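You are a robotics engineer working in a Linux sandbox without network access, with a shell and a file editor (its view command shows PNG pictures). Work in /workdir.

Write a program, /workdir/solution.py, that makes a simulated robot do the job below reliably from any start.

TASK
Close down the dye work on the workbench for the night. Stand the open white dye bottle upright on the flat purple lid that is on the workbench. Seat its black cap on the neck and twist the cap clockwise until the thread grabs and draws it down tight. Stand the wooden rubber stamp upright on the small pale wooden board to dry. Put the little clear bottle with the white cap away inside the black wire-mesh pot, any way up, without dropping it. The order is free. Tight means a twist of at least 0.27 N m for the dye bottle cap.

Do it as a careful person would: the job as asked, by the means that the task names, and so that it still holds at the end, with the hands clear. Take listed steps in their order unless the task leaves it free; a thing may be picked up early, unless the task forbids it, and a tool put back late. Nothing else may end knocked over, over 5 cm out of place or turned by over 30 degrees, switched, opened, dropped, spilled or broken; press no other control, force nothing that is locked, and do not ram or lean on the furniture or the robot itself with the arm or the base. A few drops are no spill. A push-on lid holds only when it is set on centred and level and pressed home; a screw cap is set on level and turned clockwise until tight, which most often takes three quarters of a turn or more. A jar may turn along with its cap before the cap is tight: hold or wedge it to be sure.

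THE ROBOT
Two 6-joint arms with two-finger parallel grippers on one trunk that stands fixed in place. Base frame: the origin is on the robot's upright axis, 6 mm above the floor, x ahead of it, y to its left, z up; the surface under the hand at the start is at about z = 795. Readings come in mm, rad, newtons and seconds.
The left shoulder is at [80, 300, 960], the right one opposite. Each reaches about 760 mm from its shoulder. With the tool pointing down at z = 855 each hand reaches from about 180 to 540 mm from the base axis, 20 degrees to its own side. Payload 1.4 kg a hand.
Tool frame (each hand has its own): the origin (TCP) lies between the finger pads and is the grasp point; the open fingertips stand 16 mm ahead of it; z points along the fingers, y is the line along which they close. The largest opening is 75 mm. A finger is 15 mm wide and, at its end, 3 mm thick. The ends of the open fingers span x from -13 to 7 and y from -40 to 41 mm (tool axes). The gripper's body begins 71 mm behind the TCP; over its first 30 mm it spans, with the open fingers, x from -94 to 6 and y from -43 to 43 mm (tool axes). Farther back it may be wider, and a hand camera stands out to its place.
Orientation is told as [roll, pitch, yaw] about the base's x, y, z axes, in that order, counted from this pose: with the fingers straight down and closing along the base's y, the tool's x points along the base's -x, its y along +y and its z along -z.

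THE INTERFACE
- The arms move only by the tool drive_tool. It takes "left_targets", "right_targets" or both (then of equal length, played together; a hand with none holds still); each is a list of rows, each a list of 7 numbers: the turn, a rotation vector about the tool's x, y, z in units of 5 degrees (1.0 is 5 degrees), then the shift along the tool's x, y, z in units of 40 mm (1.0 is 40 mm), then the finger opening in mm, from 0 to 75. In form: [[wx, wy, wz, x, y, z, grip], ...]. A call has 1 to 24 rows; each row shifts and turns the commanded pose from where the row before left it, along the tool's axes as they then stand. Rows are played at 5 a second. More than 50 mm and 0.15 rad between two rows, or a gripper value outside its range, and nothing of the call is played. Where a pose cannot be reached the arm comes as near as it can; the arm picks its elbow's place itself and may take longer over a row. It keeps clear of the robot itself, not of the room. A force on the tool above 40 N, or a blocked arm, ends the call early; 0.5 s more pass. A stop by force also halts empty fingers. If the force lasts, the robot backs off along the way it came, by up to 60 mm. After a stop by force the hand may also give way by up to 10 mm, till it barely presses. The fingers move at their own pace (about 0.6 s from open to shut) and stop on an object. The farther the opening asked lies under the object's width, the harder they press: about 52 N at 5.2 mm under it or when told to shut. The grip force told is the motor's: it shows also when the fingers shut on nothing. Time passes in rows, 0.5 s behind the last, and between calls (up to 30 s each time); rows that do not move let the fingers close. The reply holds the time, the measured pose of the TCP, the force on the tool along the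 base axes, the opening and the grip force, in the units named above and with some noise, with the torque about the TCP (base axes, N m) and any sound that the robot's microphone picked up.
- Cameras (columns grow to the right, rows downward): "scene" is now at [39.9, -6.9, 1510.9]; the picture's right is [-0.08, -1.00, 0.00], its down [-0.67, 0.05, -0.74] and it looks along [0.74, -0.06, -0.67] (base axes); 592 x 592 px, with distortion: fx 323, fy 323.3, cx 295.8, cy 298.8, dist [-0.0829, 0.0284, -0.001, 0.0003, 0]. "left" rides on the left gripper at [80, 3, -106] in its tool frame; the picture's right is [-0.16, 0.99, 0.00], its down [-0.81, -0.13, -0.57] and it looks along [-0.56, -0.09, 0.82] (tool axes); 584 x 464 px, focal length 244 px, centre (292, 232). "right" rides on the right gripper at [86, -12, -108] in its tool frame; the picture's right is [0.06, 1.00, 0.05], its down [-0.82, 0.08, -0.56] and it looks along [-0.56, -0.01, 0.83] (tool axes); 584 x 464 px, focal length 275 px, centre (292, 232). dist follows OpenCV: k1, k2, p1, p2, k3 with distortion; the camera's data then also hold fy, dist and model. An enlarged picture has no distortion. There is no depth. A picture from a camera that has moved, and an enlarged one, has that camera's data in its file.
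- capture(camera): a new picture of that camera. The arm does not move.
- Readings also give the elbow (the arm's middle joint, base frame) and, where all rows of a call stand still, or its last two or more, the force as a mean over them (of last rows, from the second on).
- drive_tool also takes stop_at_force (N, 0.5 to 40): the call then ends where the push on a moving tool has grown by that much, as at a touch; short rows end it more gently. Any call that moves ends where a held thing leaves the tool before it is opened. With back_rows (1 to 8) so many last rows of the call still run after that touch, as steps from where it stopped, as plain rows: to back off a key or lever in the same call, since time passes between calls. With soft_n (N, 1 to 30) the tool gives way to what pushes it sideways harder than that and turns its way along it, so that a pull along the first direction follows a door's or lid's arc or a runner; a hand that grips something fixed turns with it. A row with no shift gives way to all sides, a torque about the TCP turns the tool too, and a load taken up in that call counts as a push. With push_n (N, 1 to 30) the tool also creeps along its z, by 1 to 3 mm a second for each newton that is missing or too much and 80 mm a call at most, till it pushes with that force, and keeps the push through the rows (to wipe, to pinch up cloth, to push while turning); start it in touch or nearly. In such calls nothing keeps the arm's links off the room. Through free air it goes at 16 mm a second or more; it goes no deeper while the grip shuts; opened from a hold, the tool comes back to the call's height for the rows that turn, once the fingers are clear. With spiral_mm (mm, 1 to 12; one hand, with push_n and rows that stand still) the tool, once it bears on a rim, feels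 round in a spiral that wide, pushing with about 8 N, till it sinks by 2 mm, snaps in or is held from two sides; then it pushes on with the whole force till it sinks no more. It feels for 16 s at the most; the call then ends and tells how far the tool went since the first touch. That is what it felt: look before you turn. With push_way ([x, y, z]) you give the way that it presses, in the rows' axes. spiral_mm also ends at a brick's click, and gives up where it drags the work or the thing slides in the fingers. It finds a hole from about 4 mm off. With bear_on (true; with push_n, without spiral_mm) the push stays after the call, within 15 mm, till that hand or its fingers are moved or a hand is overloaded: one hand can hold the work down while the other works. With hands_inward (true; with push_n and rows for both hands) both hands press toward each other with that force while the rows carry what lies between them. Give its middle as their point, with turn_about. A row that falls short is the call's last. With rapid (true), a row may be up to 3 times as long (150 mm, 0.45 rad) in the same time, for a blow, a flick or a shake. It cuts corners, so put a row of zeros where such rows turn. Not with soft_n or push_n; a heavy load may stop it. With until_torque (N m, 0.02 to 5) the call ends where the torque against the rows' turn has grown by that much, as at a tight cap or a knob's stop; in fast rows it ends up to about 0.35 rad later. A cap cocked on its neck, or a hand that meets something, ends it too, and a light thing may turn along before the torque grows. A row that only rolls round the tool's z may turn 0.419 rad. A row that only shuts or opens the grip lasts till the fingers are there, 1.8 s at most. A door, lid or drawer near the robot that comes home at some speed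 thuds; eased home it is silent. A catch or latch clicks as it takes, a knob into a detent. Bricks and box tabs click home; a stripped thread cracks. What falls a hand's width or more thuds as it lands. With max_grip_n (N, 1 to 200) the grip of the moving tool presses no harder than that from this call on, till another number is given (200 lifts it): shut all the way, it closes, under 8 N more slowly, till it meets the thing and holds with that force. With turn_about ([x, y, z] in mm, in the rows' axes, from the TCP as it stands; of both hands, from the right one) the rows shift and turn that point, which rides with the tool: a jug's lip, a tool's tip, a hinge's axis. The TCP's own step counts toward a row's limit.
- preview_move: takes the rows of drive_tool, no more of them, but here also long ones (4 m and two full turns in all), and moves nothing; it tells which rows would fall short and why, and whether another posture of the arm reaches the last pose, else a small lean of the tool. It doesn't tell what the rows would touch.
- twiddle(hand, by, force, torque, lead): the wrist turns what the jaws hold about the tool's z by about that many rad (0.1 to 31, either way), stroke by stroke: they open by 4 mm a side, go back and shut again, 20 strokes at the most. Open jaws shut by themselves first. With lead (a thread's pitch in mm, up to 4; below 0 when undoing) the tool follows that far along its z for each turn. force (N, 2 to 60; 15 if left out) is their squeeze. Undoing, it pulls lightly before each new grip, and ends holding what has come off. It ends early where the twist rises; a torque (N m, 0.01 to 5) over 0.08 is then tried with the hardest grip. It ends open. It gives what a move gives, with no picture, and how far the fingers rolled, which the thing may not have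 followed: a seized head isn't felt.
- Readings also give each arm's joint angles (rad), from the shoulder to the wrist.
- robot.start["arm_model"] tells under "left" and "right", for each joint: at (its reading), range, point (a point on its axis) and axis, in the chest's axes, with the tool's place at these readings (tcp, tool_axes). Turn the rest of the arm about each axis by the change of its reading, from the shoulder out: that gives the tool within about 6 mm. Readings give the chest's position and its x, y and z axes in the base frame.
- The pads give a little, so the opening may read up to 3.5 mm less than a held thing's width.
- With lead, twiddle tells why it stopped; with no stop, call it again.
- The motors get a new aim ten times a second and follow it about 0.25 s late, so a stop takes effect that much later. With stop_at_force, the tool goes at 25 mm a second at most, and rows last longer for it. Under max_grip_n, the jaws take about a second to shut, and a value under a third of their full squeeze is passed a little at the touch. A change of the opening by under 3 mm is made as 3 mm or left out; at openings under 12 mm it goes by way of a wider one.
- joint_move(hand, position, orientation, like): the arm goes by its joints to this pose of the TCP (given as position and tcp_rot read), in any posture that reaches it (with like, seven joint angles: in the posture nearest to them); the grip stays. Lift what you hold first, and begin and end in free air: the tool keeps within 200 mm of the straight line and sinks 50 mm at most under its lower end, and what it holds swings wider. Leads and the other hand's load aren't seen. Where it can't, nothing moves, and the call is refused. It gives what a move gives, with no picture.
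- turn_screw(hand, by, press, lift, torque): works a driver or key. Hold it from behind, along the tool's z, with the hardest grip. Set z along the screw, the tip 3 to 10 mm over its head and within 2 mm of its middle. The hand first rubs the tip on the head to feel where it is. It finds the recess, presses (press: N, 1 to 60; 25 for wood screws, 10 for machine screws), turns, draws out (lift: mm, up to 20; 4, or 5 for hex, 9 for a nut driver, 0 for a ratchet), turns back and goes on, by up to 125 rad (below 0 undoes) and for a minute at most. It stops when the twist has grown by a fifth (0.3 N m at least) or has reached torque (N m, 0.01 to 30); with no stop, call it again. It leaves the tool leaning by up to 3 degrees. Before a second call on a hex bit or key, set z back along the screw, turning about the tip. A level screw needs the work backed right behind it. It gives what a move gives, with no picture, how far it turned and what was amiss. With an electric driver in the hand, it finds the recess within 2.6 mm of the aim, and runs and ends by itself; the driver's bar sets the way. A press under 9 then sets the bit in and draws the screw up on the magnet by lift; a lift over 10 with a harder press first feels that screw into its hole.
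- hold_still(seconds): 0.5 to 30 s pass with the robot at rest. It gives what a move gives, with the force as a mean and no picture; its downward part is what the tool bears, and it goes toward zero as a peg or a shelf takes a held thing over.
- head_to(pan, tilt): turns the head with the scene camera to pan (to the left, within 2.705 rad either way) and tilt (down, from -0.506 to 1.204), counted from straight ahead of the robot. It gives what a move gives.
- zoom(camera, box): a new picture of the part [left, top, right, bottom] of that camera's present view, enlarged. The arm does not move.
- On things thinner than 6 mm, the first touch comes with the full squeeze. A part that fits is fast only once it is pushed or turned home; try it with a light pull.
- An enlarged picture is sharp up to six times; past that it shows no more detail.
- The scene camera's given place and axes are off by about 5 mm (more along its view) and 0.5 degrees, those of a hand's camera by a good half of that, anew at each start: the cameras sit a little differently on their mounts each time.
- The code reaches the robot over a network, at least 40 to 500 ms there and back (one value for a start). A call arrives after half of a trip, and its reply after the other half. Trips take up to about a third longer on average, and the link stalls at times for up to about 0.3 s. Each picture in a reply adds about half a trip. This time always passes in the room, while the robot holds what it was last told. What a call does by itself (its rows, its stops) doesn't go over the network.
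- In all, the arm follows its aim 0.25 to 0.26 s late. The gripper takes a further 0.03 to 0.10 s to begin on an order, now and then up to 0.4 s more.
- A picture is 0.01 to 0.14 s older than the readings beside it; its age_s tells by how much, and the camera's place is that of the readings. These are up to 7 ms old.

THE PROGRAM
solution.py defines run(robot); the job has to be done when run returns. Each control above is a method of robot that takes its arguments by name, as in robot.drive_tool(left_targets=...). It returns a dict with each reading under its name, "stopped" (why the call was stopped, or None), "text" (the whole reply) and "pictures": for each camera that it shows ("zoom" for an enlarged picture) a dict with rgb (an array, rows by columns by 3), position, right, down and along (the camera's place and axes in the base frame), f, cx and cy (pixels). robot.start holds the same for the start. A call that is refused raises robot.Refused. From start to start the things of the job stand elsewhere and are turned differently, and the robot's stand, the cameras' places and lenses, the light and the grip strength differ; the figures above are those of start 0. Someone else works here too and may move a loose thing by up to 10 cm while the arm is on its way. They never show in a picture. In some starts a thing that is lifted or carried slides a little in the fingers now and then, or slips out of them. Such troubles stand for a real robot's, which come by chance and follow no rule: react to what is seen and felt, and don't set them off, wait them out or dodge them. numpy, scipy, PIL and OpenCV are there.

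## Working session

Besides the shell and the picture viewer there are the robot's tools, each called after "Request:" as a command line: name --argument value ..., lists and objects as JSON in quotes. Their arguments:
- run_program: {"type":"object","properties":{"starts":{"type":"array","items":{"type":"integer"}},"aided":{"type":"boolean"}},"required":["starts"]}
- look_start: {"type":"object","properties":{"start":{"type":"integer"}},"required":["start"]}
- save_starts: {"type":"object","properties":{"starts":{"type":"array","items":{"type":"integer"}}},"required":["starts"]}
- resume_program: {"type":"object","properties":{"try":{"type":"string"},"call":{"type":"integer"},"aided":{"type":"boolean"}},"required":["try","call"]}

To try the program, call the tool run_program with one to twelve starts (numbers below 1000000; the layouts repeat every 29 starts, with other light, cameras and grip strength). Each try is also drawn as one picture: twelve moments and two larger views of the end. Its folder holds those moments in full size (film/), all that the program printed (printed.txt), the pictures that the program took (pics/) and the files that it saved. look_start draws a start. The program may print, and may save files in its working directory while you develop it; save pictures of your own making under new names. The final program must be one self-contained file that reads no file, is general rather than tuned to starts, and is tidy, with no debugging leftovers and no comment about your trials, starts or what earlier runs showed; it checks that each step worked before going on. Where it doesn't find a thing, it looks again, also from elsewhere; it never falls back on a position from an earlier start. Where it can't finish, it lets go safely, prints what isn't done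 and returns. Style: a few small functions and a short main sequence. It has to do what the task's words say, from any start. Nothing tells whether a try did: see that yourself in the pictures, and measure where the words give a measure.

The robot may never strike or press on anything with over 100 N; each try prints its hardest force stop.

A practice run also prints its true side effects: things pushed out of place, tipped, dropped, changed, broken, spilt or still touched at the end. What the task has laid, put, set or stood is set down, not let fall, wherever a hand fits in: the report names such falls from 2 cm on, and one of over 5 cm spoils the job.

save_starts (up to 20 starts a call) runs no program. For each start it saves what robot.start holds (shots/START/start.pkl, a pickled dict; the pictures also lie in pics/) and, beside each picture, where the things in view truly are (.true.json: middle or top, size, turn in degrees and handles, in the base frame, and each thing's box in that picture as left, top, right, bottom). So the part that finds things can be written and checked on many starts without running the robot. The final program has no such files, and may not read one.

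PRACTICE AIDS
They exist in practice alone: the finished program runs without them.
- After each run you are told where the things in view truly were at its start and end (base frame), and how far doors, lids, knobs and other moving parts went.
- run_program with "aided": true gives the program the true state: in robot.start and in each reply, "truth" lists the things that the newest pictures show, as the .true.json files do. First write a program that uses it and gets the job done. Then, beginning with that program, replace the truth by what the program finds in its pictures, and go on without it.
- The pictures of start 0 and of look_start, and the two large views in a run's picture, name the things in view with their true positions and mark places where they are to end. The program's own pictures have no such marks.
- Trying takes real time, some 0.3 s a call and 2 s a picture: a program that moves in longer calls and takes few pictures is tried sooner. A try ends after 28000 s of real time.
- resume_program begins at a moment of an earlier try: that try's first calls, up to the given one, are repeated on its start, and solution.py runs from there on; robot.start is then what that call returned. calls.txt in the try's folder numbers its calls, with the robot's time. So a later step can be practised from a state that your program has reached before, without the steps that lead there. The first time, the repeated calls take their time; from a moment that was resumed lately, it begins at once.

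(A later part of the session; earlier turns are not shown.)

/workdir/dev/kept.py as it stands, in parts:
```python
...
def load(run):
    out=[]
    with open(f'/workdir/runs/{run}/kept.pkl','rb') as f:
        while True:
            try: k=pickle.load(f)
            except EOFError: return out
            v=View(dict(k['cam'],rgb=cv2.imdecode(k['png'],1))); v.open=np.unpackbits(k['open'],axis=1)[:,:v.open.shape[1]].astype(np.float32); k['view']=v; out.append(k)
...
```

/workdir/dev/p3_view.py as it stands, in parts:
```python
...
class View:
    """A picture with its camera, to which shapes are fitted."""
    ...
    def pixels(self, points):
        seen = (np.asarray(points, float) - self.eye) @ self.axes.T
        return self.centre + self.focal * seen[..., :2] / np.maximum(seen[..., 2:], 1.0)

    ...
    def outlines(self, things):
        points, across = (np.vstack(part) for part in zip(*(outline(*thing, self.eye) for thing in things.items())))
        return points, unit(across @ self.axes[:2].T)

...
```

```bash
cd /workdir/dev; cat job.py; cat p6_bench.py; cat p5_hand.py
```

```text
# ----------------------------------------------------------------------- job

def free_hand(bench, hand):
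    """After a setback: sets the load down where it came from, lets go and draws back."""
    if any(holds(hand, name) for name in hand.load):
        with suppress(Setback):
            lift_off(hand, 25)
        with suppress(Setback):
            grasp, hand.shift = hand.taken
            travel(bench, hand, raised(grasp, 35), within=5)
    with suppress(Setback):
        if hand.load and hand.told("opening") > 10:
            lower(hand, raised(hand.now, -200))
    with suppress(Setback):
        if norm(hand.now - hand.rest) > 60:
            let_go(bench, hand)


def park(bench, hand):
    if norm(hand.now - hand.rest) > 60:
        with suppress(Setback):
            travel(bench, hand, hand.rest)
        hand.go_home()


def undone(bench):
    return [name for name in GOALS if not (bench.tight if name == "cap" else bench.in_place(name))]


def run(robot):
    robot = Spy(robot)  #dev
    bench, hands = Bench(robot), [Hand(robot, side) for side in ("left", "right")]
    for hand in hands:
        hand.move(raised(hand.now, 90), hand.rest)
    work(bench, hands)


def work(bench, hands, unsure=True):
    tries = Counter()
    while True:
        bench.survey()
        ready = [name for name in undone(bench) if tries[name] < 8 and (name != "dye" or bench.tight)]
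        if not ready:
            break
        name = min(ready, key=lambda each: tries[each] // 3)
        tries[name] += 1
        checkpoint(f'{name}{tries[name]}', bench, *hands)  #dev
        try:
            for hand in hands if unsure else ():
                overview(bench, hand)
                park(bench, hand)
            close_dye(bench, hands) if name == "cap" else bring(bench, hands, name)
            unsure = False
        except Setback as setback:
            log('SETBACK', setback); [bench.robot.capture(camera=c) for c in ('left', 'right', 'scene')]  #dev
            print(f"Setback: {setback}")
            unsure = True
        for hand in sorted(hands, key=lambda each: len(each.load)):
            if unsure:
                free_hand(bench, hand)
            park(bench, hand)
    for name in undone(bench):
        print(f"Not done: the {name} on the {GOALS[name].onto}")
from p5_hand import *  #dev


# --------------------------------------------------------------------- bench

# The match above which a thing counts as seen. Things come before those that may stand on them.
SURE = {"lid": 0.58, "board": 0.54, "pot": 0.52, "stamp": 0.42, "dye": 0.42, "clear": 0.33, "cap": 0.62}

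# What each thing belongs on, how far above that one's foot, and how far off its middle it may be.
Goal = namedtuple("Goal", "onto height slack")
GOALS = {"stamp": Goal("board", 9, 16), "cap": Goal("dye", 131, 15), "dye": Goal("lid", 20, 20),
         "clear": Goal("pot", 4, 40)}


class Bench:
    """The workbench and the poses of the things on it, as the head camera sees them."""

    def __init__(self, robot):
        self.robot, self.things, self.level = robot, {}, 795.0
        self.capped = self.tight = False
        self.focal = robot.start["pictures"]["scene"]["f"]
        robot.head_to(pan=float(robot.start["head pan, tilt"][0]), tilt=0.8)

    def zoom(self, column, row, half):
        box = np.clip([column - half, row - half, column + half, row + half], 0, 592).astype(int).tolist()
        return View(self.robot.zoom(camera="scene", box=box)["pictures"]["zoom"])

    def close_up(self, name):
        seen = self.head.axes @ (self.place(name) + KINDS[name].height / 2 * UP - self.head.eye)
        return self.zoom(*np.clip(296 + self.focal * seen[:2] / seen[2], 60, 532), 60)

    def survey(self):
        """Finds all things anew with the head camera."""
        half = min(0.3 * self.focal, 104)
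        tiles = [self.zoom(296 + 1.8 * k * half, 296, half) for k in (0, -1, 1)]
        self.head, view = tiles[0], top_view(tiles, self.level)
        masks, before = colours(view), self.things
        self.things, self.capped = {}, self.tight
        if not before:
            self.find_top(view, masks)
        for name in self.missing():
            self.find(view, masks, name, before.get(name))
        log('survey', self.capped, *[f'{n}{a[:3, 3] - self.level * UP}' for n, a in self.things.items()])  #dev

    def find_top(self, view, masks):
        """Finds the places on the bench within reach, its height and its front edge."""
        rim = wood_rim(masks["wood"])
        inside = cv2.fillConvexPoly(np.zeros_like(view.open), rim, 1)
        places = view.on_level(2.0 * np.argwhere(inside[::2, ::2])[:, ::-1], self.level)
        self.places = places[np.hypot(places[:, 0] - 60, np.abs(places[:, 1]) - 300) < 830]
        fits = {name: search(view, masks, name, self.places) for name in SURE}
        self.level = np.median([at[2, 3] for name, (match, at) in fits.items() if match > SURE[name]] or self.level)
        self.places[:, 2], corners = self.level, view.on_level(rim, self.level)
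        sides = np.cross(np.roll(corners, -1, 0) - corners, UP)
        front = np.argmax(sides @ -view.axes[1])
        self.edge, self.inward = corners[front], unit(sides[front])
        log('level', self.level, self.edge, self.inward * 100)  #dev

    def find(self, view, masks, name, before=None, doubt=1.0):
        """Seeks a thing on the free places. Where it stood before, it may be partly covered by now."""
        places = self.places.copy()
        places[:, 2] = self.ground(name, places)
        match, at = search(view, masks, name, places[self.gap_to_things(places, GOALS.get(name, ())[:1]) > 10])
        log('  find', name, match)  #dev
        for span, credit in () if before is None else ((20, 0.03), (0, 0.08)):
            steps = np.arange(-span, span + 1, 2)
            again = best_fit(view, name, before[:3, 3] + grid(steps, steps, [0]), [bearing(before[:3, 0])])
            log('  refind', name, again[0], again[1][:3, 3])  #dev
            if again[0] > match - credit:
                (match, at), doubt = again, 0.75
        if match > doubt * SURE[name]:
            middle = KINDS[name].height / 2 * UP
            at[:3, 3] = view.on_level(view.pixels(moved(at, middle)), self.ground(name, at[:3, 3]) + middle[2]) - middle
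            self.things[name] = at
        if self.in_place("cap"):
            self.capped = True
            del self.things["cap"]

    def missing(self):
        return [name for name in SURE if name not in self.things and not (name == "cap" and self.capped)]

    def ground(self, name, places):
        """The height at which a thing would stand at each place."""
        goal = GOALS.get(name)
        if not goal or goal.onto not in self.things:
            return self.level
        return np.where(self.gap_beside(goal.onto, places) < 0, self.place(goal.onto)[2] + goal.height, self.level)

    def place(self, name):
        if name not in self.things:
            raise Setback(f"the {name} is not to be seen")
        return self.things[name][:3, 3]

    def imagined(self, name, place):
        """The bench as it would be with a thing at another place."""
        bench = copy(self)
        bench.things = {**self.things, name: pose(place)}
        return bench

    def displaced(self, motion):
        return {name: motion @ at for name, at in self.things.items()}

    def in_place(self, name):
        onto, _, slack = GOALS[name]
        return {name, onto} <= self.things.keys() and norm((self.place(name) - self.place(onto))[:2]) < slack

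    def depth(self, points):
        return (points - self.edge) @ self.inward

    def gap_to_top(self, points):
        return np.maximum(points[..., 2] - self.level, -self.depth(points))

    def gap_beside(self, name, points):
        beyond = np.abs(moved(inv(self.things[name]), points)[..., :2]) - KINDS[name].half_sides
        return norm(np.maximum(beyond, 0), axis=-1) - KINDS[name].radius

    def gap_to_things(self, points, but):
        gap = np.full(points.shape[:-1], np.inf)
        for name in self.things.keys() - but:
            above = points[..., 2] - self.place(name)[2] - KINDS[name].height
            gap = np.minimum(gap, np.maximum(self.gap_beside(name, points), above))
        return gap
from p4_survey import *  #dev


# --------------------------------------------------------------------- hands
# A stance is [x, y, z, yaw, lean]: the fingers close level, head along yaw and lean out from straight down.

FINGERS_DOWN = np.diag([-1.0, 1.0, -1.0, 1.0])
OPEN = 75.0


class Setback(Exception):
    """A step did not go as it should."""


def stance(place, yaw=0.0, lean=0.0):
    return np.array([*place, yaw, lean], float)


def raised(stances, by):
    return stances + np.multiply.outer(by, stance(UP))


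def backed(stances, by):
    """The stances drawn back along the fingers."""
    yaw, lean = stances[..., 3], stances[..., 4:]
    return np.concatenate([stances[..., :3] - by * (np.sin(lean) * heading(yaw) - np.cos(lean) * UP), stances[..., 3:]], -1)


def poses_of(stances):
    stances = np.atleast_2d(stances)
    poses = np.tile(np.eye(4), (len(stances), 1, 1))
    poses[:, :3, :3] = Rotation.from_euler("ZY", stances[:, 3:] * [1, -1]).as_matrix()
    poses[:, :3, 3] = stances[:, :3]
    return poses @ FINGERS_DOWN


def finger(opening, side):
    """Points on the edges of a finger, in the tool's axes."""
    tip = np.array([[6, 0, 16], [6, 3, 16], [-9, 0, 16], [-9, 3, 16]])
    root = np.array([[6, 0, -64], [6, 26, -64], [-85, 0, -64], [-85, 26, -64]])
    return (np.linspace(tip, root, 5).reshape(-1, 3) + [0, opening / 2, 0]) * [1, side, 1]


PALM = grid(np.linspace(-94, 6, 5), np.linspace(-44, 44, 5), [-62, -97])
WRIST = np.vstack([grid([-15, -44], [-29, 0, 29], [-125, -155]), grid([0, -44], [-45, 0, 45], [-200, -240, -280])])


class Hand:
    """An arm with its gripper and camera. twist and shift take its read pose to its true one."""

    def __init__(self, robot, side):
        self.robot, self.side, self.reply = robot, side, robot.start
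        axis, shoulder = np.array(robot.start["arm_model"][side]["point"][:2]) + robot.start["chest position"]
        self.base = np.array([*axis[:2], shoulder[2]])
        self.read = self.aim = self.reading()
        self.twist, self.shift = np.eye(4), np.zeros(3)
        self.grip, self.load, self.taken = OPEN, {}, None
        self.mount = inv(self.read) @ self.camera_pose(robot.start["pictures"][side])
        self.focal = robot.start["pictures"][side]["f"]
        inward = -np.sign(self.base[1]) * rad(50)
        self.rest = stance(self.base + 270 * heading(inward) + 5 * UP, inward, rad(72))

    def told(self, what):
        return np.array(self.reply[f"{self.side}_{what}"])

    def reading(self):
        return pose(self.told("position"), Rotation.from_euler("xyz", self.told("tcp_rot")).as_rotvec()) @ FINGERS_DOWN

    @staticmethod
    def camera_pose(picture):
        return np.vstack([np.column_stack([picture[k] for k in ("right", "down", "along", "position")]), [0, 0, 0, 1]])

    @property
    def at(self):
        return pose(self.shift) @ self.read @ self.twist

    @property
    def now(self):
        ahead = np.cross(self.at[:3, 1], UP)
        return stance(self.at[:3, 3], bearing(ahead), np.arctan2(self.at[:3, 2] @ ahead, -self.at[2, 2]))

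    @property
    def lead(self):
        return self.aim[:3, 3] - self.read[:3, 3]

    def bears(self):
        """Whether the hand presses down on something harder than the joints' friction explains."""
        return self.told("contact_force")[2] > 10

    def correct(self, seen):
        """Takes note that the hand's camera saw the world displaced by that motion."""
        true = inv(seen) @ self.at
        self.twist = pose(turn=turn_of(inv(self.read) @ true))
        self.shift = true[:3, 3] - self.read[:3, 3]

    def view(self, close_to=None):
        """A new picture of the hand's camera, with the gripper masked out: whole, or enlarged round a point."""
        if close_to is None:
            picture = self.robot.capture(camera=self.side)["pictures"][self.side]
        else:
            seen = moved(inv(self.at @ self.mount), close_to)
            middle = np.clip(self.focal * seen[:2] / seen[2], [-190, -150], [190, 150]) + [292, 232]
            box = (np.tile(middle, 2) + [-97, -77, 97, 77]).astype(int).tolist()
            picture = self.robot.zoom(camera=self.side, box=box)["pictures"]["zoom"]
        read = self.camera_pose(picture) @ inv(self.mount)
        self.read = pose(read[:3, 3], turn_of(read))
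        view = View(dict(picture, **dict(zip(("right", "down", "along", "position"), (self.at @ self.mount)[:3].T))))
        for part in (*self.fingers(), PALM):
            view.hide(moved(self.at, part))
        return view

    def fingers(self):
        return [finger(self.told("opening"), side) for side in (1, -1)]

    def body(self):
        """Points on the rest of the hand, its camera and its load, in the tool's axes."""
        camera = moved(self.mount, grid([-12, 12], [-12, 12], [-30, -5]))
        stalk = np.linspace(camera.mean(0), camera.mean(0) * [0, 0, 1], 5)
        return np.vstack([PALM, WRIST, camera, stalk, *(skin(*held)[::23] for held in self.load.items())])

    def bulk(self):
        """Sets of points that span the forearm, the hand and its load."""
        wrist = moved(self.at, np.vstack([PALM, WRIST[WRIST[:, 2] > -210]]))
        forearm = np.vstack([end + grid(*[[-30, 30]] * 3) for end in (self.told("elbow"), moved(self.at, [-44, 0, -170]))])
        fingers = moved(self.at, np.vstack(self.fingers()))
        return [forearm, wrist, fingers, *(skin(name, self.at @ at) for name, at in self.load.items())]

    def joint_room(self, stances):
        """For each stance, roughly how many mm the arm has to spare before a joint's limit or the robot's body."""
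        reads = pose(-self.shift - self.base) @ poses_of(stances) @ inv(self.twist)
        x, _, z, tcp = np.moveaxis(reads[:, :3], -1, 0)
        wrist = tcp - 44 * x - 166 * z
        out = unit(wrist * [1, 1, 0])
        across = np.cross(UP, out)
        pitch = np.arctan2(z[:, 2], np.sum(z * out, 1))
        far, high = np.sum(wrist * out, 1) - 20 - 74 * np.cos(pitch), wrist[:, 2] - 74 * np.sin(pitch)
        span = np.hypot(far, high)
        forearm = np.arctan2(high, far) - np.arccos(np.clip((252 ** 2 + span ** 2 - 264 ** 2) / (504 * span), -1, 1))
        roll = np.arccos(np.clip(np.sum(unit(np.cross(across, z)) * x, 1), -1, 1))
        angles = [1.53 - np.abs(forearm - pitch - 0.24), 1.4 - np.abs(np.arcsin(np.sum(z * across, 1))), 2.05 - roll]
        camera = (reads @ self.mount)[:, :3, 3] * [1, np.sign(self.base[1]), 1]
        to_body = [norm(camera[:, :2], axis=1) - 88, np.max(camera - [125, 155, -95], 1)]
        return np.min([516 - span, span - 60, *to_body, *(200 * angle for angle in angles)], 0)

    def path(self, corners, pace=1.0):
        """Stances a row apart through the corners, on arcs round the arm's base."""
        polar = np.array([[np.hypot(*(s[:2] - self.base[:2])), bearing(s[:3] - self.base), *s[2:]] for s in corners])
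        legs = []
        for a, b in zip(polar, polar[1:]):
            rows = max(norm((b - a)[:3] * [1, max(a[0], b[0]), 1]) / 36, norm((b - a)[3:]) / 0.11) / pace
            legs.append(np.linspace(a, b, int(rows) + 2)[1:])
        polar = np.vstack(legs)
        return np.column_stack([self.base[:2] + polar[:, :1] * heading(polar[:, 1])[:, :2], polar[:, 2:]])

    def play(self, aims, **options):
        """Commands the read poses one after the other. Returns why the arm stopped short, if it did."""
        for first in range(0, len(aims), 24):
            rows, lead = [], inv(self.read) @ self.aim
            for aim in aims[first:first + 24]:
                step, self.aim = inv(self.aim) @ aim, aim
                rows.append([*(turn_of(step) / rad(5)).tolist(), *(step[:3, 3] / 40).tolist(), float(self.grip)])
            try:
                self.reply = self.robot.drive_tool(**{f"{self.side}_targets": rows}, **options)
            except self.robot.Refused as refusal:
                self.aim = self.read @ lead
                raise Setback(refusal) from refusal
            self.read = self.reading()
            if self.reply["stopped"]:
                self.aim = self.read
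                return self.reply["stopped"]
            if "out of reach" in self.reply["text"]:
                self.aim = self.read @ lead
                return "out of reach" if norm((aims[-1] - self.aim)[:3, 3]) > 15 else None
        return None

    def move(self, *corners, pace=1.0, **options):
        """Goes through the stances, with the command as far ahead as load and friction hold it now."""
        lead = inv(self.twist) @ inv(self.read) @ self.aim
        stances = np.vstack([self.now, self.path([self.now, *corners], pace), corners[-1]])
        return self.play(pose(-self.shift) @ poses_of(stances) @ lead, **options)

    def go(self, *corners, pace=1.0, within=np.inf):
        """Goes through the stances and makes up for the joints' lag till it is within so many mm of the last."""
        for _ in range(8):
            stopped = self.move(*corners, pace=pace)
            if stopped:
                raise Setback(f"the {self.side} arm was stopped: {stopped}")
            corners = corners[-1:]
            miss = inv(self.at) @ poses_of(corners)[0]
            log('   miss', self.at[:3, :3] @ miss[:3, 3], np.degrees(turn_of(miss)), 'lead', self.lead)  #dev
            held_back = self.bears() or norm(self.lead) > (60 if self.load else 16)
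            if held_back or norm([*miss[:3, 3], *60 * turn_of(miss)]) < within:
                break

    def go_home(self):
        """Goes to the resting stance by the joints, in the posture that the arm had at first."""
        aim = poses_of(self.rest)[0]
        with suppress(self.robot.Refused):
            self.reply = self.robot.joint_move(hand=self.side, position=self.rest[:3].tolist(),
                                               orientation=[0.0, -float(self.rest[4]), float(self.rest[3])],
                                               like=list(self.robot.start[f"{self.side}_joint angles"]))
            self.read, self.aim = self.reading(), aim

    def relax(self):
        """Takes the command back to where the hand is, so that it presses on nothing."""
        lead = inv(self.read) @ self.aim
        shares = np.linspace(1, 0, int(max(norm(lead[:3, 3]) / 10, norm(turn_of(lead)) / 0.05)) + 2)[1:]
        self.play([self.read @ pose(lead[:3, 3] * share, turn_of(lead) * share) for share in shares])

    def jaws(self, opening, force=200):
        self.grip = opening
        self.play([self.aim] * 4, max_grip_n=force)
```

```bash
cd /workdir/dev; cat p7_plan.py; cat p3_view.py; cat kept.py; cat lg; cat rep
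```

```text
from p6_bench import *  #dev


# ------------------------------------------------------------------ planning

# Where a thing is gripped (height, and how far short of its axis), its width there, the force and the leans that suit.
Grip = namedtuple("Grip", "height short width force leans")
GRIPS = {"dye": Grip(85, 0, 56, 35, (44, 71)), "clear": Grip(145, 0, 28, 20, (32, 77)),
         "stamp": Grip(62, 0, 31, 25, (32, 72)), "cap": Grip(18.5, 4, 32, 30, (38, 54))}
HOVER = 90
AWKWARD, HOPELESS = 30, 500


def strain(bench, hand, stances, but=()):
    """For each stance, a cost that soars as the hand nears a thing, the bench or the end of its reach."""
    poses, fingers = poses_of(stances), np.vstack(hand.fingers())
    points = np.vstack([fingers, hand.body()]) @ poses[:, :3, :3].transpose(0, 2, 1) + poses[:, None, :3, 3]
    gaps = [bench.gap_to_things(points, but).min(1) - 25, 2 * (hand.joint_room(stances) - 12),
            bench.gap_to_top(points[:, len(fingers):]).min(1) - (30 if hand.load else 12)]
    return np.exp(np.minimum(np.array(gaps) / -6, 30)).sum(0)


def plan_route(bench, hand, goal, but):
    """The corners of a short route that keeps clear of the things, and a load low over the bench."""
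    def drawn_in(end, radius):
        out = (end[:3] - hand.base) * [1, 1, 0]
        return end - stance(unit(out) * max(norm(out) - radius, 0))

    def rated(route):
        way = hand.path([start, *route], 0.7)
        costs = strain(bench, hand, way, but) + 0.2
        for at in hand.load.values():
            feet = (poses_of(way) @ at)[:, :3, 3]
            costs += (feet[:, 2] - bench.level) / 50 + np.clip(35 - bench.depth(feet), 0, 60) / 10
        return costs.sum(), route

    start, routes = hand.now, [[goal]]
    for lift, radius in grid([0, 40, 80, 130, 180], [800, 600, 500, 400, 300]):
        tops = [raised(end, max(start[2], goal[2]) + lift - end[2]) for end in (start, goal)]
        inner = [drawn_in(top, radius) for top in tops]
        routes += [[*inner, goal], [tops[0], *inner, goal], [*inner, tops[1], goal]]
    cost, route = min(map(rated, routes), key=lambda each: each[0])
    chance = np.random.default_rng(0)
    for _ in range(300 if cost > 12 else 0):
        corners = np.array(route if len(route) > 1 else np.linspace(start, goal, 5)[1:])
        corners[chance.integers(len(corners) - 1)] += chance.normal(0, [70, 70, 50, 0.3, 0]) * chance.random()
        cost, route = min((cost, route), rated(corners), key=lambda each: each[0])
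    log('travel', hand.side, cost, *[r[:3].round() for r in route])  #dev
    return route


def travel(bench, hand, goal, but=(), within=np.inf):
    """Goes to a stance; with a load slowly and in short legs, as the arm sags more the farther it reaches."""
    way = hand.path([hand.now, *plan_route(bench, hand, goal, but)], 0.5 if hand.load else 0.9)
    *legs, last = np.array_split(way, len(way) // 6 + 1 if hand.load else 1)
    for leg in legs:
        hand.go(*leg)
    hand.go(*last, within=within)


def stances_round(bench, hand, place, name, but):
    """The stances from which a thing at that place may be gripped, by lean and yaw, and their costs."""
    grip = GRIPS[name]
    leans, turns = rad(np.arange(*grip.leans, 3)), rad(np.arange(-60, 61, 6))
    lean, turn = grid(leans, turns).T
    yaw = bearing(place - hand.base) + turn
    stances = np.column_stack([place + grip.height * UP - grip.short * heading(yaw), yaw, lean])
    passed = [raised(stances, 25), *(backed(stances, by) for by in np.linspace(0, HOVER, 4))]
    costs = np.max([strain(bench, hand, part, but) for part in passed], 0) + turn ** 2 + 2 * (lean - leans.mean()) ** 2
    return stances.reshape(len(leans), -1, 5), costs.reshape(len(leans), -1)


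Plan = namedtuple("Plan", "cost hand grasp release")


def plan_transfer(bench, hand, name, place, onto):
    """The best stances for that hand to take the thing and to stand it at the place."""
    grasps, grasp_costs = stances_round(bench, hand, bench.place(name), name, [name])
    releases, release_costs = stances_round(bench, hand, place, name, [name, onto] if onto == "pot" else [name])
    if onto == "pot":
        above = raised(releases.reshape(-1, 5), KINDS[onto].height + 20)
        release_costs += strain(bench, hand, above).reshape(release_costs.shape)
    costs = grasp_costs[:, :, None] + release_costs[:, None]
    if onto == "board":
        wanted = bearing(bench.things[onto][:3, 1]) - bearing(bench.things[name][:3, 0])
        costs += 1.5 * np.sin(releases[:, None, :, 3] - grasps[:, :, None, 3] - wanted) ** 2
    lean, first, second = np.unravel_index(costs.argmin(), costs.shape)
    return Plan(costs.min(), hand, grasps[lean, first], releases[lean, second])


def best_transfer(bench, hands, name, place, onto=None):
    return min((plan_transfer(bench, hand, name, place, onto) for hand in hands), key=lambda plan: plan.cost)


HOLD_HEIGHT, STROKE = 38, rad(66)


def hold_stance(hand, place):
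    return stance(place + HOLD_HEIGHT * UP, bearing(place - hand.base), rad(90))


def stroke_stances(holder, place, lean, height=150):
    """The stances through which the cap on a bottle at that place is turned in one stroke."""
    yaws = bearing(place - holder.base) + rad(42) + np.linspace(STROKE, 0, 7)
    return np.array([stance(place + height * UP - GRIPS["cap"].short * heading(yaw), yaw, lean) for yaw in yaws])


def plan_capping(bench, left, right, place):
    """The cost of capping the dye bottle at that place, and the best stance to take the cap."""
    bench = bench.imagined("dye", place)
    strokes = np.array([stroke_stances(left, place, lean) for lean in rad(np.arange(*GRIPS["cap"].leans, 3))])
    grasps, costs = (strokes[:, :1], 0) if bench.capped else stances_round(bench, right, bench.place("cap"), "cap", ["cap"])
    costs = costs + np.array([[strain(bench, right, raised(stroke, 35), ["dye"]).max()] for stroke in strokes])
    hold = hold_stance(left, place)
    costs += strain(bench, left, [hold, backed(hold, 60)], ["dye"]).sum()
    costs += np.exp((62 - bench.gap_to_things(place, ["dye"])) / 6) + np.exp((52 - bench.depth(place)) / 8)
    return costs.min(), grasps.reshape(-1, 5)[costs.argmin()]


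def work_spot(bench, left, right):
    """A place by the front edge where one hand can hold the dye bottle low and the other turn the cap, and its cost."""
    def cost(place):
        return plan_capping(bench, left, right, place)[0] + norm(place - present) / 500

    present = bench.place("dye")
    places = bench.edge + grid([42, 56], np.arange(-1500, 1500, 20)) @ [bench.inward, np.cross(UP, bench.inward)]
    best = min(places[np.argsort(np.abs(norm(places - left.base, axis=1) - 690))[:30]], key=cost)
    log('spots', cost(best), best, cost(present), bench.depth(present))  #dev
    if bench.depth(present) < 80 and cost(present) < min(3 * cost(best) + 20, HOPELESS):
        best = present
    return best, cost(best)


def relay_spot(bench, hands, name):
    """A free place that both hands reach with ease."""
    places = bench.places[::7]
    reach = np.max([norm(places - hand.base, axis=1) for hand in hands], 0)
    gaps = [bench.gap_to_things(places, [name]) - 50, bench.depth(places) - 50,
            *((bench.gap_beside(tall, places) - 80) / 2 for tall in bench.things.keys() & {"dye", "pot", "clear"} - {name})]
    return places[np.argmin(reach / 25 + np.exp(np.array(gaps) / -8).sum(0))]
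from p2_shapes import *  #dev


# ------------------------------------------------------------------ pictures

REACHES = (4, 4, 3, 3, 2, 2, 1.5, 1.5, 1.2, 1.2)


class View:
    """A picture with its camera, to which shapes are fitted."""

    def __init__(self, picture):
        self.rgb = picture["rgb"]
        self.eye = np.array(picture["position"], float)
        self.axes = np.array([picture["right"], picture["down"], picture["along"]], float)
        self.focal = picture["f"]
        self.centre = np.array([picture["cx"], picture["cy"]]) - 0.5
        self.shade = np.log(cv2.GaussianBlur(self.rgb.astype(np.float32), (0, 0), 0.8) + 25)
        slope_u, slope_v = (cv2.Scharr(self.shade, -1, *order, scale=1 / 32) for order in ((1, 0), (0, 1)))
        self.slopes = np.dstack([np.sum(slope_u ** 2 - slope_v ** 2, -1), np.sum(2 * slope_u * slope_v, -1),
                                 np.sum(slope_u ** 2 + slope_v ** 2, -1)])
        self.open = np.ones(self.rgb.shape[:2], np.float32)

    def reduced(self, times):
        """The same view with fewer pixels."""
        rgb, mask = (cv2.resize(a, None, fx=1 / times, fy=1 / times, interpolation=cv2.INTER_AREA) for a in (self.rgb, self.open))
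        cx, cy = (self.centre + 0.5) / times
        view = View(dict(zip(("right", "down", "along"), self.axes), position=self.eye, rgb=rgb, f=self.focal / times, cx=cx, cy=cy))
        view.open = cv2.erode(mask, np.ones((5, 5)))
        return view

    def pixels(self, points):
        seen = (np.asarray(points, float) - self.eye) @ self.axes.T
        return self.centre + self.focal * seen[..., :2] / np.maximum(seen[..., 2:], 1.0)

    def hide(self, points):
        """Leaves the part of the picture that these points span out of all fits."""
        hull = cv2.convexHull(np.clip(self.pixels(points), -5000, 5000).astype(np.int32))
        cv2.polylines(cv2.fillConvexPoly(self.open, hull, 0), [hull], True, 0, 6)

    def on_level(self, pixels, height):
        """Where the rays through the pixels meet a level plane."""
        rays = (np.asarray(pixels) - self.centre) / self.focal @ self.axes[:2] + self.axes[2]
        return self.eye + rays * (height - self.eye[2]) / rays[..., 2:]

    @staticmethod
    def sample(image, pixels):
        return cv2.remap(image, np.clip(pixels, -9, 9999).astype(np.float32), None, cv2.INTER_LINEAR)

    def edge_strength(self, pixels, across):
        """How steeply the picture changes at the pixels, as far as it does so in the given directions."""
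        double_cos, double_sin, power = np.moveaxis(self.sample(self.slopes, pixels), -1, 0)
        u, v = across[..., 0], across[..., 1]
        agreement = ((u * u - v * v) * double_cos + 2 * u * v * double_sin) / (power + 1e-9)
        return np.sqrt(power) * np.maximum(agreement, 0) ** 4 * self.sample(self.open, pixels)

    def outlines(self, things):
        points, across = (np.vstack(part) for part in zip(*(outline(*thing, self.eye) for thing in things.items())))
        return points, unit(across @ self.axes[:2].T)

    def match(self, things, shifts):
        """For each shift of the things, the share of their outline that lies on edges."""
        points, across = self.outlines(things)
        pixels = self.pixels(points + shifts[:, None])
        strength = self.edge_strength(pixels, across)
        seen = self.sample(self.open, pixels).sum(1)
        return np.sum(strength / (strength + 0.03), 1) / np.maximum(seen, 0.5 * len(points))

    def fit(self, things, pivot, play, reaches=REACHES):
        """The motion that lays the things' outlines on the picture's edges.

        play: how far it is expected to turn about the pivot and to shift, along the base axes.
        reaches: within how many pixels edges are sought, round by round.
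        """
        state = np.zeros(6)
        for reach in reaches:
            motion = pose(state[3:]) @ about(pivot, state[:3])
            points, across = self.outlines({name: motion @ at for name, at in things.items()})
            pixels = self.pixels(points)
            steps = np.arange(-3 * reach, 3 * reach + 0.1, 0.5)
            strength = self.edge_strength(pixels[:, None] + steps[:, None] * across[:, None], across[:, None])
            left, middle, right = strength[:, :-2], strength[:, 1:-1], strength[:, 2:]
            peaks = steps[1:-1] + 0.25 * (right - left) / np.maximum(2 * middle - left - right, 1e-9)
            odds = (middle > left) * (middle >= right) * middle ** 2 / (middle ** 2 + 0.04 ** 2)
            odds = odds * np.exp(-0.5 * (steps[1:-1] / reach) ** 2)
            miss = np.sum(odds * peaks, 1) / (odds.sum(1) + 1e-9)
            weight = odds.sum(1) / (odds.sum(1) + 0.3) / (2 * reach) ** 2
            nudges = [np.cross(axis, points - pivot - state[3:]) for axis in np.eye(3)] + list(np.eye(3))
            effect = np.stack([np.sum((self.pixels(points + 1e-3 * n) - pixels) * across, 1) for n in nudges], 1)
            effect *= 1e3 * play
            wanted = miss + effect @ (state / play)
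            state = play * np.linalg.solve(effect.T * weight @ effect + np.eye(6), effect.T @ (weight * wanted))
        return pose(state[3:]) @ about(pivot, state[:3])
import sys
from dbg import *
def load(run):
    out=[]
    with open(f'/workdir/runs/{run}/kept.pkl','rb') as f:
        while True:
            try: k=pickle.load(f)
            except EOFError: return out
            v=View(dict(k['cam'],rgb=cv2.imdecode(k['png'],1))); v.open=np.unpackbits(k['open'],axis=1)[:,:v.open.shape[1]].astype(np.float32); k['view']=v; out.append(k)
def show(k,crop=1.6):
    v=k['view']; u=View(dict(k['cam'],rgb=np.where(v.open[...,None]>0,v.rgb,v.rgb*[.8,.8,.8]+[40,0,0]).astype(np.uint8)))
    size=np.ptp(v.pixels(v.outlines({k['name']:k['at']})[0]),axis=0).max()
    im=np.ascontiguousarray(draw(u,{k['name']:k['at']},k=max(1,380/size/crop),crop=crop,flip=v.axes[1][2]>0)); im=cv2.resize(im,(380,380),interpolation=cv2.INTER_AREA)
    cv2.putText(im,f"{k['n']} {k['name']}",(4,16),0,.55,(255,255,0),1,cv2.LINE_AA); return im
if __name__=='__main__':
    K=load(sys.argv[1]); sel=sys.argv[2:]
    ims=[show(k) for k in K if not sel or str(k['n']) in sel or k['name'] in sel]
    mont(ims,'/tmp/m.png',min(len(ims),4),380 if len(ims)<=8 else 300)
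#!/bin/sh
grep -E "$2" /workdir/runs/$1/log.txt | sed 's/  */ /g; s/\[ /[/g; s/\.0\([],]\)/\1/g; s/,//g' | cut -c1-${3:-220}
#!/bin/sh
for r in ../runs/$1_*; do r=$(basename $r); echo "== $r"; ./lg $r "OFFSET|SETBACK|TORQUE|displ|lowered|sight board" 200 | sed -E 's/OFFSET //; s/ true .*//; s/TORQUE \[\S+ \S+ (\S+)\] \[\S+ \S+ (\S+)\] \[\S+ \S+ (\S+)\]/T(\1 \2 \3)/; s/displ //; s/ shift .*//; s/lowered/low/' | tr '\n' ';'; echo; done
```

```bash
cd /workdir/dev; ./lg 034_start196 "sight|PLAN|SETBACK|cal |survey|keep" 200 | head -90
```

```text
survey False lid[358.3 -535.1 0. ] board[481.1 -399.6 0. ] pot[73.2 -781.9 0. ] stamp[382.9 -357.1 0. ] dye[243.1 -668.9 0. ] clear[546.3 -296.6 0. ] cap[170.1 -564.9 0. ]
cal left 0.62 [2.1 3.3 -3.1] [8. 1.1 -13.9]
cal right 0.62 [-0.1 -4.5 -5.2] [-17.5 -9.8 7.4]
PLAN stamp board 0.68 right [382.9 -357.1 865.8] [-28.1 47. ] [481.1 -399.6 874.8] [16.7 47. ]
sight stamp 0.59 [-6. -14.9 1.5] shift [-11.5 5.1 5.9]
sight stamp 0.67 [3.3 2.8 -4.5] shift [-14.8 2.2 10.4]
sight board 0.72 [-3.8 21.1 3.8] shift [-10.9 -18.8 6.5]
sight board 0.65 [-0.5 -0.9 -1.8] shift [-10.5 -18. 8.3]
survey False lid[358.3 -535.2 0. ] board[481.2 -399.7 0. ] pot[73.1 -781.9 0. ] stamp[479.3 -399.3 9. ] dye[243.1 -669. 0. ] clear[546.4 -296.6 0. ] cap[170.1 -564.9 0. ]
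PLAN dye None 0.74 right [243.1 -669. 888.8] [-63.6 47. ] [560.6 -199.9 888.8] [-0.7 47. ]
sight dye 0.61 [9.8 -9.9 2.5] shift [-20.3 -8.1 5.8]
sight dye 0.68 [2.8 0.1 -0.9] shift [-23.1 -8.2 6.6]
survey False lid[358.3 -535.1 0. ] board[481.2 -399.7 0. ] pot[73.2 -781.9 0. ] stamp[479.2 -399.2 9. ] dye[575.2 -196.8 0. ] clear[546.4 -296.6 0. ] cap[170.1 -564.9 0. ]
PLAN cap 2.9 [166.3 -563.6 822.3] [-19.4 53. ]
sight cap 0.85 [12. 9.5 10.6] shift [-35. -17.6 -4. ]
sight cap 0.83 [-5. -0.5 -5.8] shift [-30. -17.1 1.9]
sight dye 0.46 [-41.9 3.3 20.2] shift [11.9 -20.4 -18.4]
SETBACK the dye is no longer where it was
survey False lid[358.3 -535.1 0. ] board[481.2 -399.7 0. ] pot[73.2 -781.9 0. ] stamp[479.2 -399.2 9. ] dye[575.2 -196.8 0. ] clear[546.4 -296.6 0. ] cap[165.5 -560.7 0. ]
cal left 0.35 [2.1 3.3 -3.1] [0. 0. 0.]
cal left 0.65 [2.8 4.4 -3.4] [-1.1 5.5 -28.4]
cal right 0.41 [1.2 -3.7 -6.4] [-4.9 -1.7 1.9]
PLAN cap 1.8 [161.9 -558.9 822.3] [-26. 50.]
sight cap 0.85 [29.6 13.5 5.2] shift [-34.4 -15.1 -3.3]
sight cap 0.84 [-5.2 -0.1 -6.3] shift [-29.2 -15. 3. ]
sight dye 0.27 [13.9 5.6 -17.1] shift [-43. -20.6 20.1]
SETBACK the dye is no longer where it was
survey False lid[358.3 -535.1 0. ] board[481.2 -399.7 0. ] pot[73.2 -781.9 0. ] stamp[479.2 -399.2 9. ] dye[575.2 -196.8 0. ] clear[546.4 -296.7 0. ] cap[173. -563.5 0. ]
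cal left 0.64 [1.5 3.5 -2.6] [6.4 3.7 -16.3]
cal right 0.39 [1.2 -3.7 -6.4] [0. 0. 0.]
cal right 0.6 [-0.1 -4.5 -5.4] [-14.3 -7.4 7.6]
PLAN clear pot 0.22 right [546.4 -296.7 948.8] [-11.6 53. ] [73.2 -781.9 952.8] [-88.4 53. ]
sight pot 0.77 [13.7 -1.1 3.8] shift [-28.1 -6.2 3.8]
sight clear 0.55 [-16.8 -3.6 -4.1] shift [-11.3 -2.6 7.9]
sight clear 0.56 [-0.4 -0.2 -1.2] shift [-10.9 -2.5 9.1]
survey False lid[358.3 -535.1 0. ] board[481.2 -399.7 0. ] pot[73.1 -781.8 0. ] stamp[479.2 -399.2 9. ] dye[575.2 -196.8 0. ] clear[73.3 -783.7 4. ] cap[173. -563.5 0. ]
PLAN cap 3.3 [173. -559.5 822.3] [-90.8 53. ]
sight cap 0.84 [-22. -10.8 6.6] shift [-6.1 4.6 -2.7]
sight cap 0.83 [6. 6.4 -7.2] shift [-12.1 -1.8 4.5]
SETBACK the right arm was stopped: stopped in row 5 (right hand): the force on the tool passed its limit at 49 N (the readings are from after the stop) (hand on the robot's body); the commanded pose i
survey False lid[358.3 -535.1 0. ] board[481.2 -399.7 0. ] pot[73.1 -781.8 0. ] stamp[479.2 -399.2 9. ] dye[575.2 -196.8 0. ] clear[73.3 -783.7 4. ] cap[173. -563.5 0. ]
cal left 0.63 [1.9 3.1 -2.9] [6.8 3.6 -16.3]
cal right 0.42 [-0.6 -4.2 -5.2] [-16.7 -10.2 7.2]
PLAN cap 1.38 [169.3 -561.8 822.3] [-24.8 50. ]
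sight cap 0.86 [17.2 7.3 8.6] shift [-33.9 -17.5 -1.4]
sight cap 0.83 [-5.1 -1.1 -5.3] shift [-28.8 -16.4 3.8]
sight dye 0.38 [-42.5 -16.2 30.2] shift [13.7 -0.2 -26.4]
SETBACK the dye is no longer where it was
survey False lid[358.3 -535.1 0. ] board[481.2 -399.7 0. ] pot[73.1 -781.8 0. ] stamp[479.2 -399.2 9. ] dye[575.2 -196.8 0. ] clear[73.3 -783.7 4. ] cap[176.6 -560.5 0. ]
cal left 0.64 [1.8 3.1 -2.9] [6.5 3.9 -16.2]
cal right 0.42 [-1. -4. -4.9] [-14.9 -9.5 6.5]
PLAN cap 1.23 [172.9 -558.9 822.3] [-23.9 50. ]
sight cap 0.86 [18.9 9.2 7.9] shift [-33.8 -18.7 -1.4]
sight cap 0.83 [-5.3 -2.1 -5.9] shift [-28.5 -16.6 4.4]
sight dye 0.39 [-40.8 -17. 29.7] shift [12.3 0.4 -25.3]
SETBACK the dye is no longer where it was
survey False lid[358.3 -535.2 0. ] board[481.2 -399.7 0. ] pot[73.1 -781.8 0. ] stamp[479.3 -399.3 9. ] dye[575.2 -196.8 0. ] clear[73.3 -783.7 4. ] cap[173.6 -563.4 0. ]
cal left 0.63 [1.8 3.1 -2.9] [6.5 4. -16.3]
cal right 0.41 [-0.9 -3.9 -4.9] [-14.5 -9.4 6.8]
PLAN cap 1.15 [170. -561.7 822.3] [-24.7 50. ]
sight cap 0.86 [19.3 8.9 8.4] shift [-33.9 -18.3 -1.5]
sight cap 0.82 [-5.4 -1.5 -6. ] shift [-28.4 -16.8 4.4]
sight dye 0.37 [-40.4 -17.2 30. ] shift [11.9 0.4 -25.5]
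SETBACK the dye is no longer where it was
survey False lid[358.3 -535.1 0. ] board[481.2 -399.7 0. ] pot[73.1 -781.8 0. ] stamp[479.3 -399.2 9. ] dye[575.2 -196.8 0. ] clear[73.3 -783.7 4. ] cap[177.7 -564.7 0. ]
cal left 0.63 [1.9 3. -2.7] [7.1 4.4 -17.5]
cal right 0.41 [-0.9 -4.1 -4.9] [-14.7 -9. 6.9]
PLAN cap 1.14 [174. -563.1 822.3] [-24. 50.]
sight cap 0.86 [18.9 9.4 8.5] shift [-33.5 -18.4 -1.6]
sight cap 0.83 [-4.8 -1.7 -6.1] shift [-28.7 -16.7 4.5]
sight dye 0.36 [-40.5 -16.3 28.8] shift [11.7 -0.4 -24.4]
SETBACK the dye is no longer where it was
survey False lid[358.3 -535.1 0. ] board[481.2 -399.7 0. ] pot[73.1 -781.8 0. ] stamp[479.2 -399.2 9. ] dye[575.2 -196.8 0. ] clear[73.3 -783.7 4. ] cap[182. -558.2 0. ]
```

```bash
cd /workdir/dev; python3 -c "
from kept import *
K=load('034_start196')
print([(k['n'],k['name']) for k in K])
print(K[0].keys())
ks=[k for k in K if k['name']=='dye'][2:6]
ims=[]
for k in ks:
    v=k['view']; u=View(dict(k['cam'],rgb=np.where(v.open[...,None]>0,v.rgb,v.rgb*[.8,.8,.8]+[40,0,0]).astype(np.uint8)))
    im=u.rgb.copy()
    for at,c in ((k['at'],(255,0,0)),(k['expected'] if 'expected' in k else k['at'],(0,255,0))):
        for p in v.pixels(v.outlines({'dye':at})[0]): cv2.circle(im,tuple(p.astype(int)),1,c,-1)
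    ims.append(im)
cv2.imwrite('/tmp/m.png',np.vstack([np.hstack(ims[:2]),np.hstack(ims[2:4])])[...,::-1])
"; cat devlog.py
```

```text
[(16, 'stamp'), (19, 'stamp'), (29, 'board'), (32, 'board'), (57, 'dye'), (59, 'dye'), (96, 'cap'), (99, 'cap'), (114, 'dye'), (163, 'cap'), (165, 'cap'), (177, 'dye'), (223, 'pot'), (225, 'clear'), (228, 'clear'), (242, 'clear'), (242, 'pot'), (288, 'cap'), (291, 'cap'), (314, 'cap'), (317, 'cap'), (328, 'dye'), (369, 'cap'), (372, 'cap'), (385, 'dye'), (429, 'cap'), (432, 'cap'), (444, 'dye'), (486, 'cap'), (489, 'cap'), (501, 'dye')]
dict_keys(['n', 'name', 'at', 'expected', 'open', 'png', 'cam', 'view'])


# dev logging
_LOG = open("log.txt", "w")
np.set_printoptions(precision=1, suppress=True, linewidth=220)
_SHORT = {'small bottle':'clear','pen pot':'pot','dye bottle':'dye','roller box lid':'lid','dye bottle cap':'cap','rubber stamp':'stamp','test board':'board'}
def log(*a):
    print(*[round(float(x), 2) if isinstance(x, (float, np.floating)) else x for x in a], file=_LOG, flush=True)
class Spy:
    def __init__(s, robot): s._r = robot; s.start = robot.start; s.Refused = robot.Refused; s.n = 0; s.truth = {}; s.shown = {}; _SPY.append(s)
    def __getattr__(s, name):
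        def call(**k):
            r = getattr(s._r, name)(**k); s.n += 1
            for h in ('left', 'right'):
                if h + '_targets' in k or k.get('hand') == h:
                    o = {a: b for a, b in k.items() if not a.endswith('targets')}
                    extra = [l for l in r['text'].split('\n') if not l.startswith(('left_', 'right_', 'time', 'chest', 'head', 'left joints', 'right joints'))]
                    log(f"  #{s.n} t{r['time']} {h[0]} n{len(k.get(h + '_targets', []))}", np.array(r[h + '_position']), np.degrees(r[h + '_tcp_rot']), 'F', np.array(r[h + '_contact_force']), 'T', r[h + '_torque'], 'g', r[h + '_opening'], r[h + '_finger_force'], o or '', extra or '')
            if name in ('capture', 'zoom'):
                news = []
                for t in r.get('truth') or []:
                    n = _SHORT.get(t['name'])
                    if n:
                        s.truth[n] = t; d = f"{n}{[int(x) for x in t['centre']]} y{t.get('yaw')} t{t.get('tilt')}"
                        if s.shown.get(n) != d: s.shown[n] = d; news.append(d)
                log(f"  #{s.n} {name} {k['camera']}", *news)
            return r
        return call
import pickle, os
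_KEPT = []
def keep(view, name, at, expected):
    _KEPT.append(dict(n=_SPY[0].n, name=name, at=at.copy(), expected=expected.copy(), open=np.packbits(view.open > 0, axis=1), png=cv2.imencode('.png', view.rgb)[1],
                      cam=dict(position=view.eye, right=view.axes[0], down=view.axes[1], along=view.axes[2], f=view.focal, cx=view.centre[0] + .5, cy=view.centre[1] + .5)))
    with open('kept.pkl', 'ab') as f: pickle.dump(_KEPT.pop(), f)
_SPY = []
def checkpoint(tag, *objs):
    log('CHECKPOINT', tag, _SPY[0].n)
    pickle.dump((_SPY[0].n, _SPY[0].start, [(type(o).__name__, {k: ((v.eye, v.axes) if k == 'head' else v) for k, v in o.__dict__.items() if k != 'robot'}) for o in objs]), open(f'cp_{tag}.pkl', 'wb'))
def restore(robot, path):
    robot.n, robot.start, objs = pickle.load(open('/workdir/runs/' + path, 'rb')); out = []
    for cls, d in objs:
        o = object.__new__(globals()[cls]); o.__dict__.update(d); o.robot = robot; out.append(o)
        if 'head' in d: o.head = namedtuple('H', 'eye axes')(*d['head'])
    return out
```

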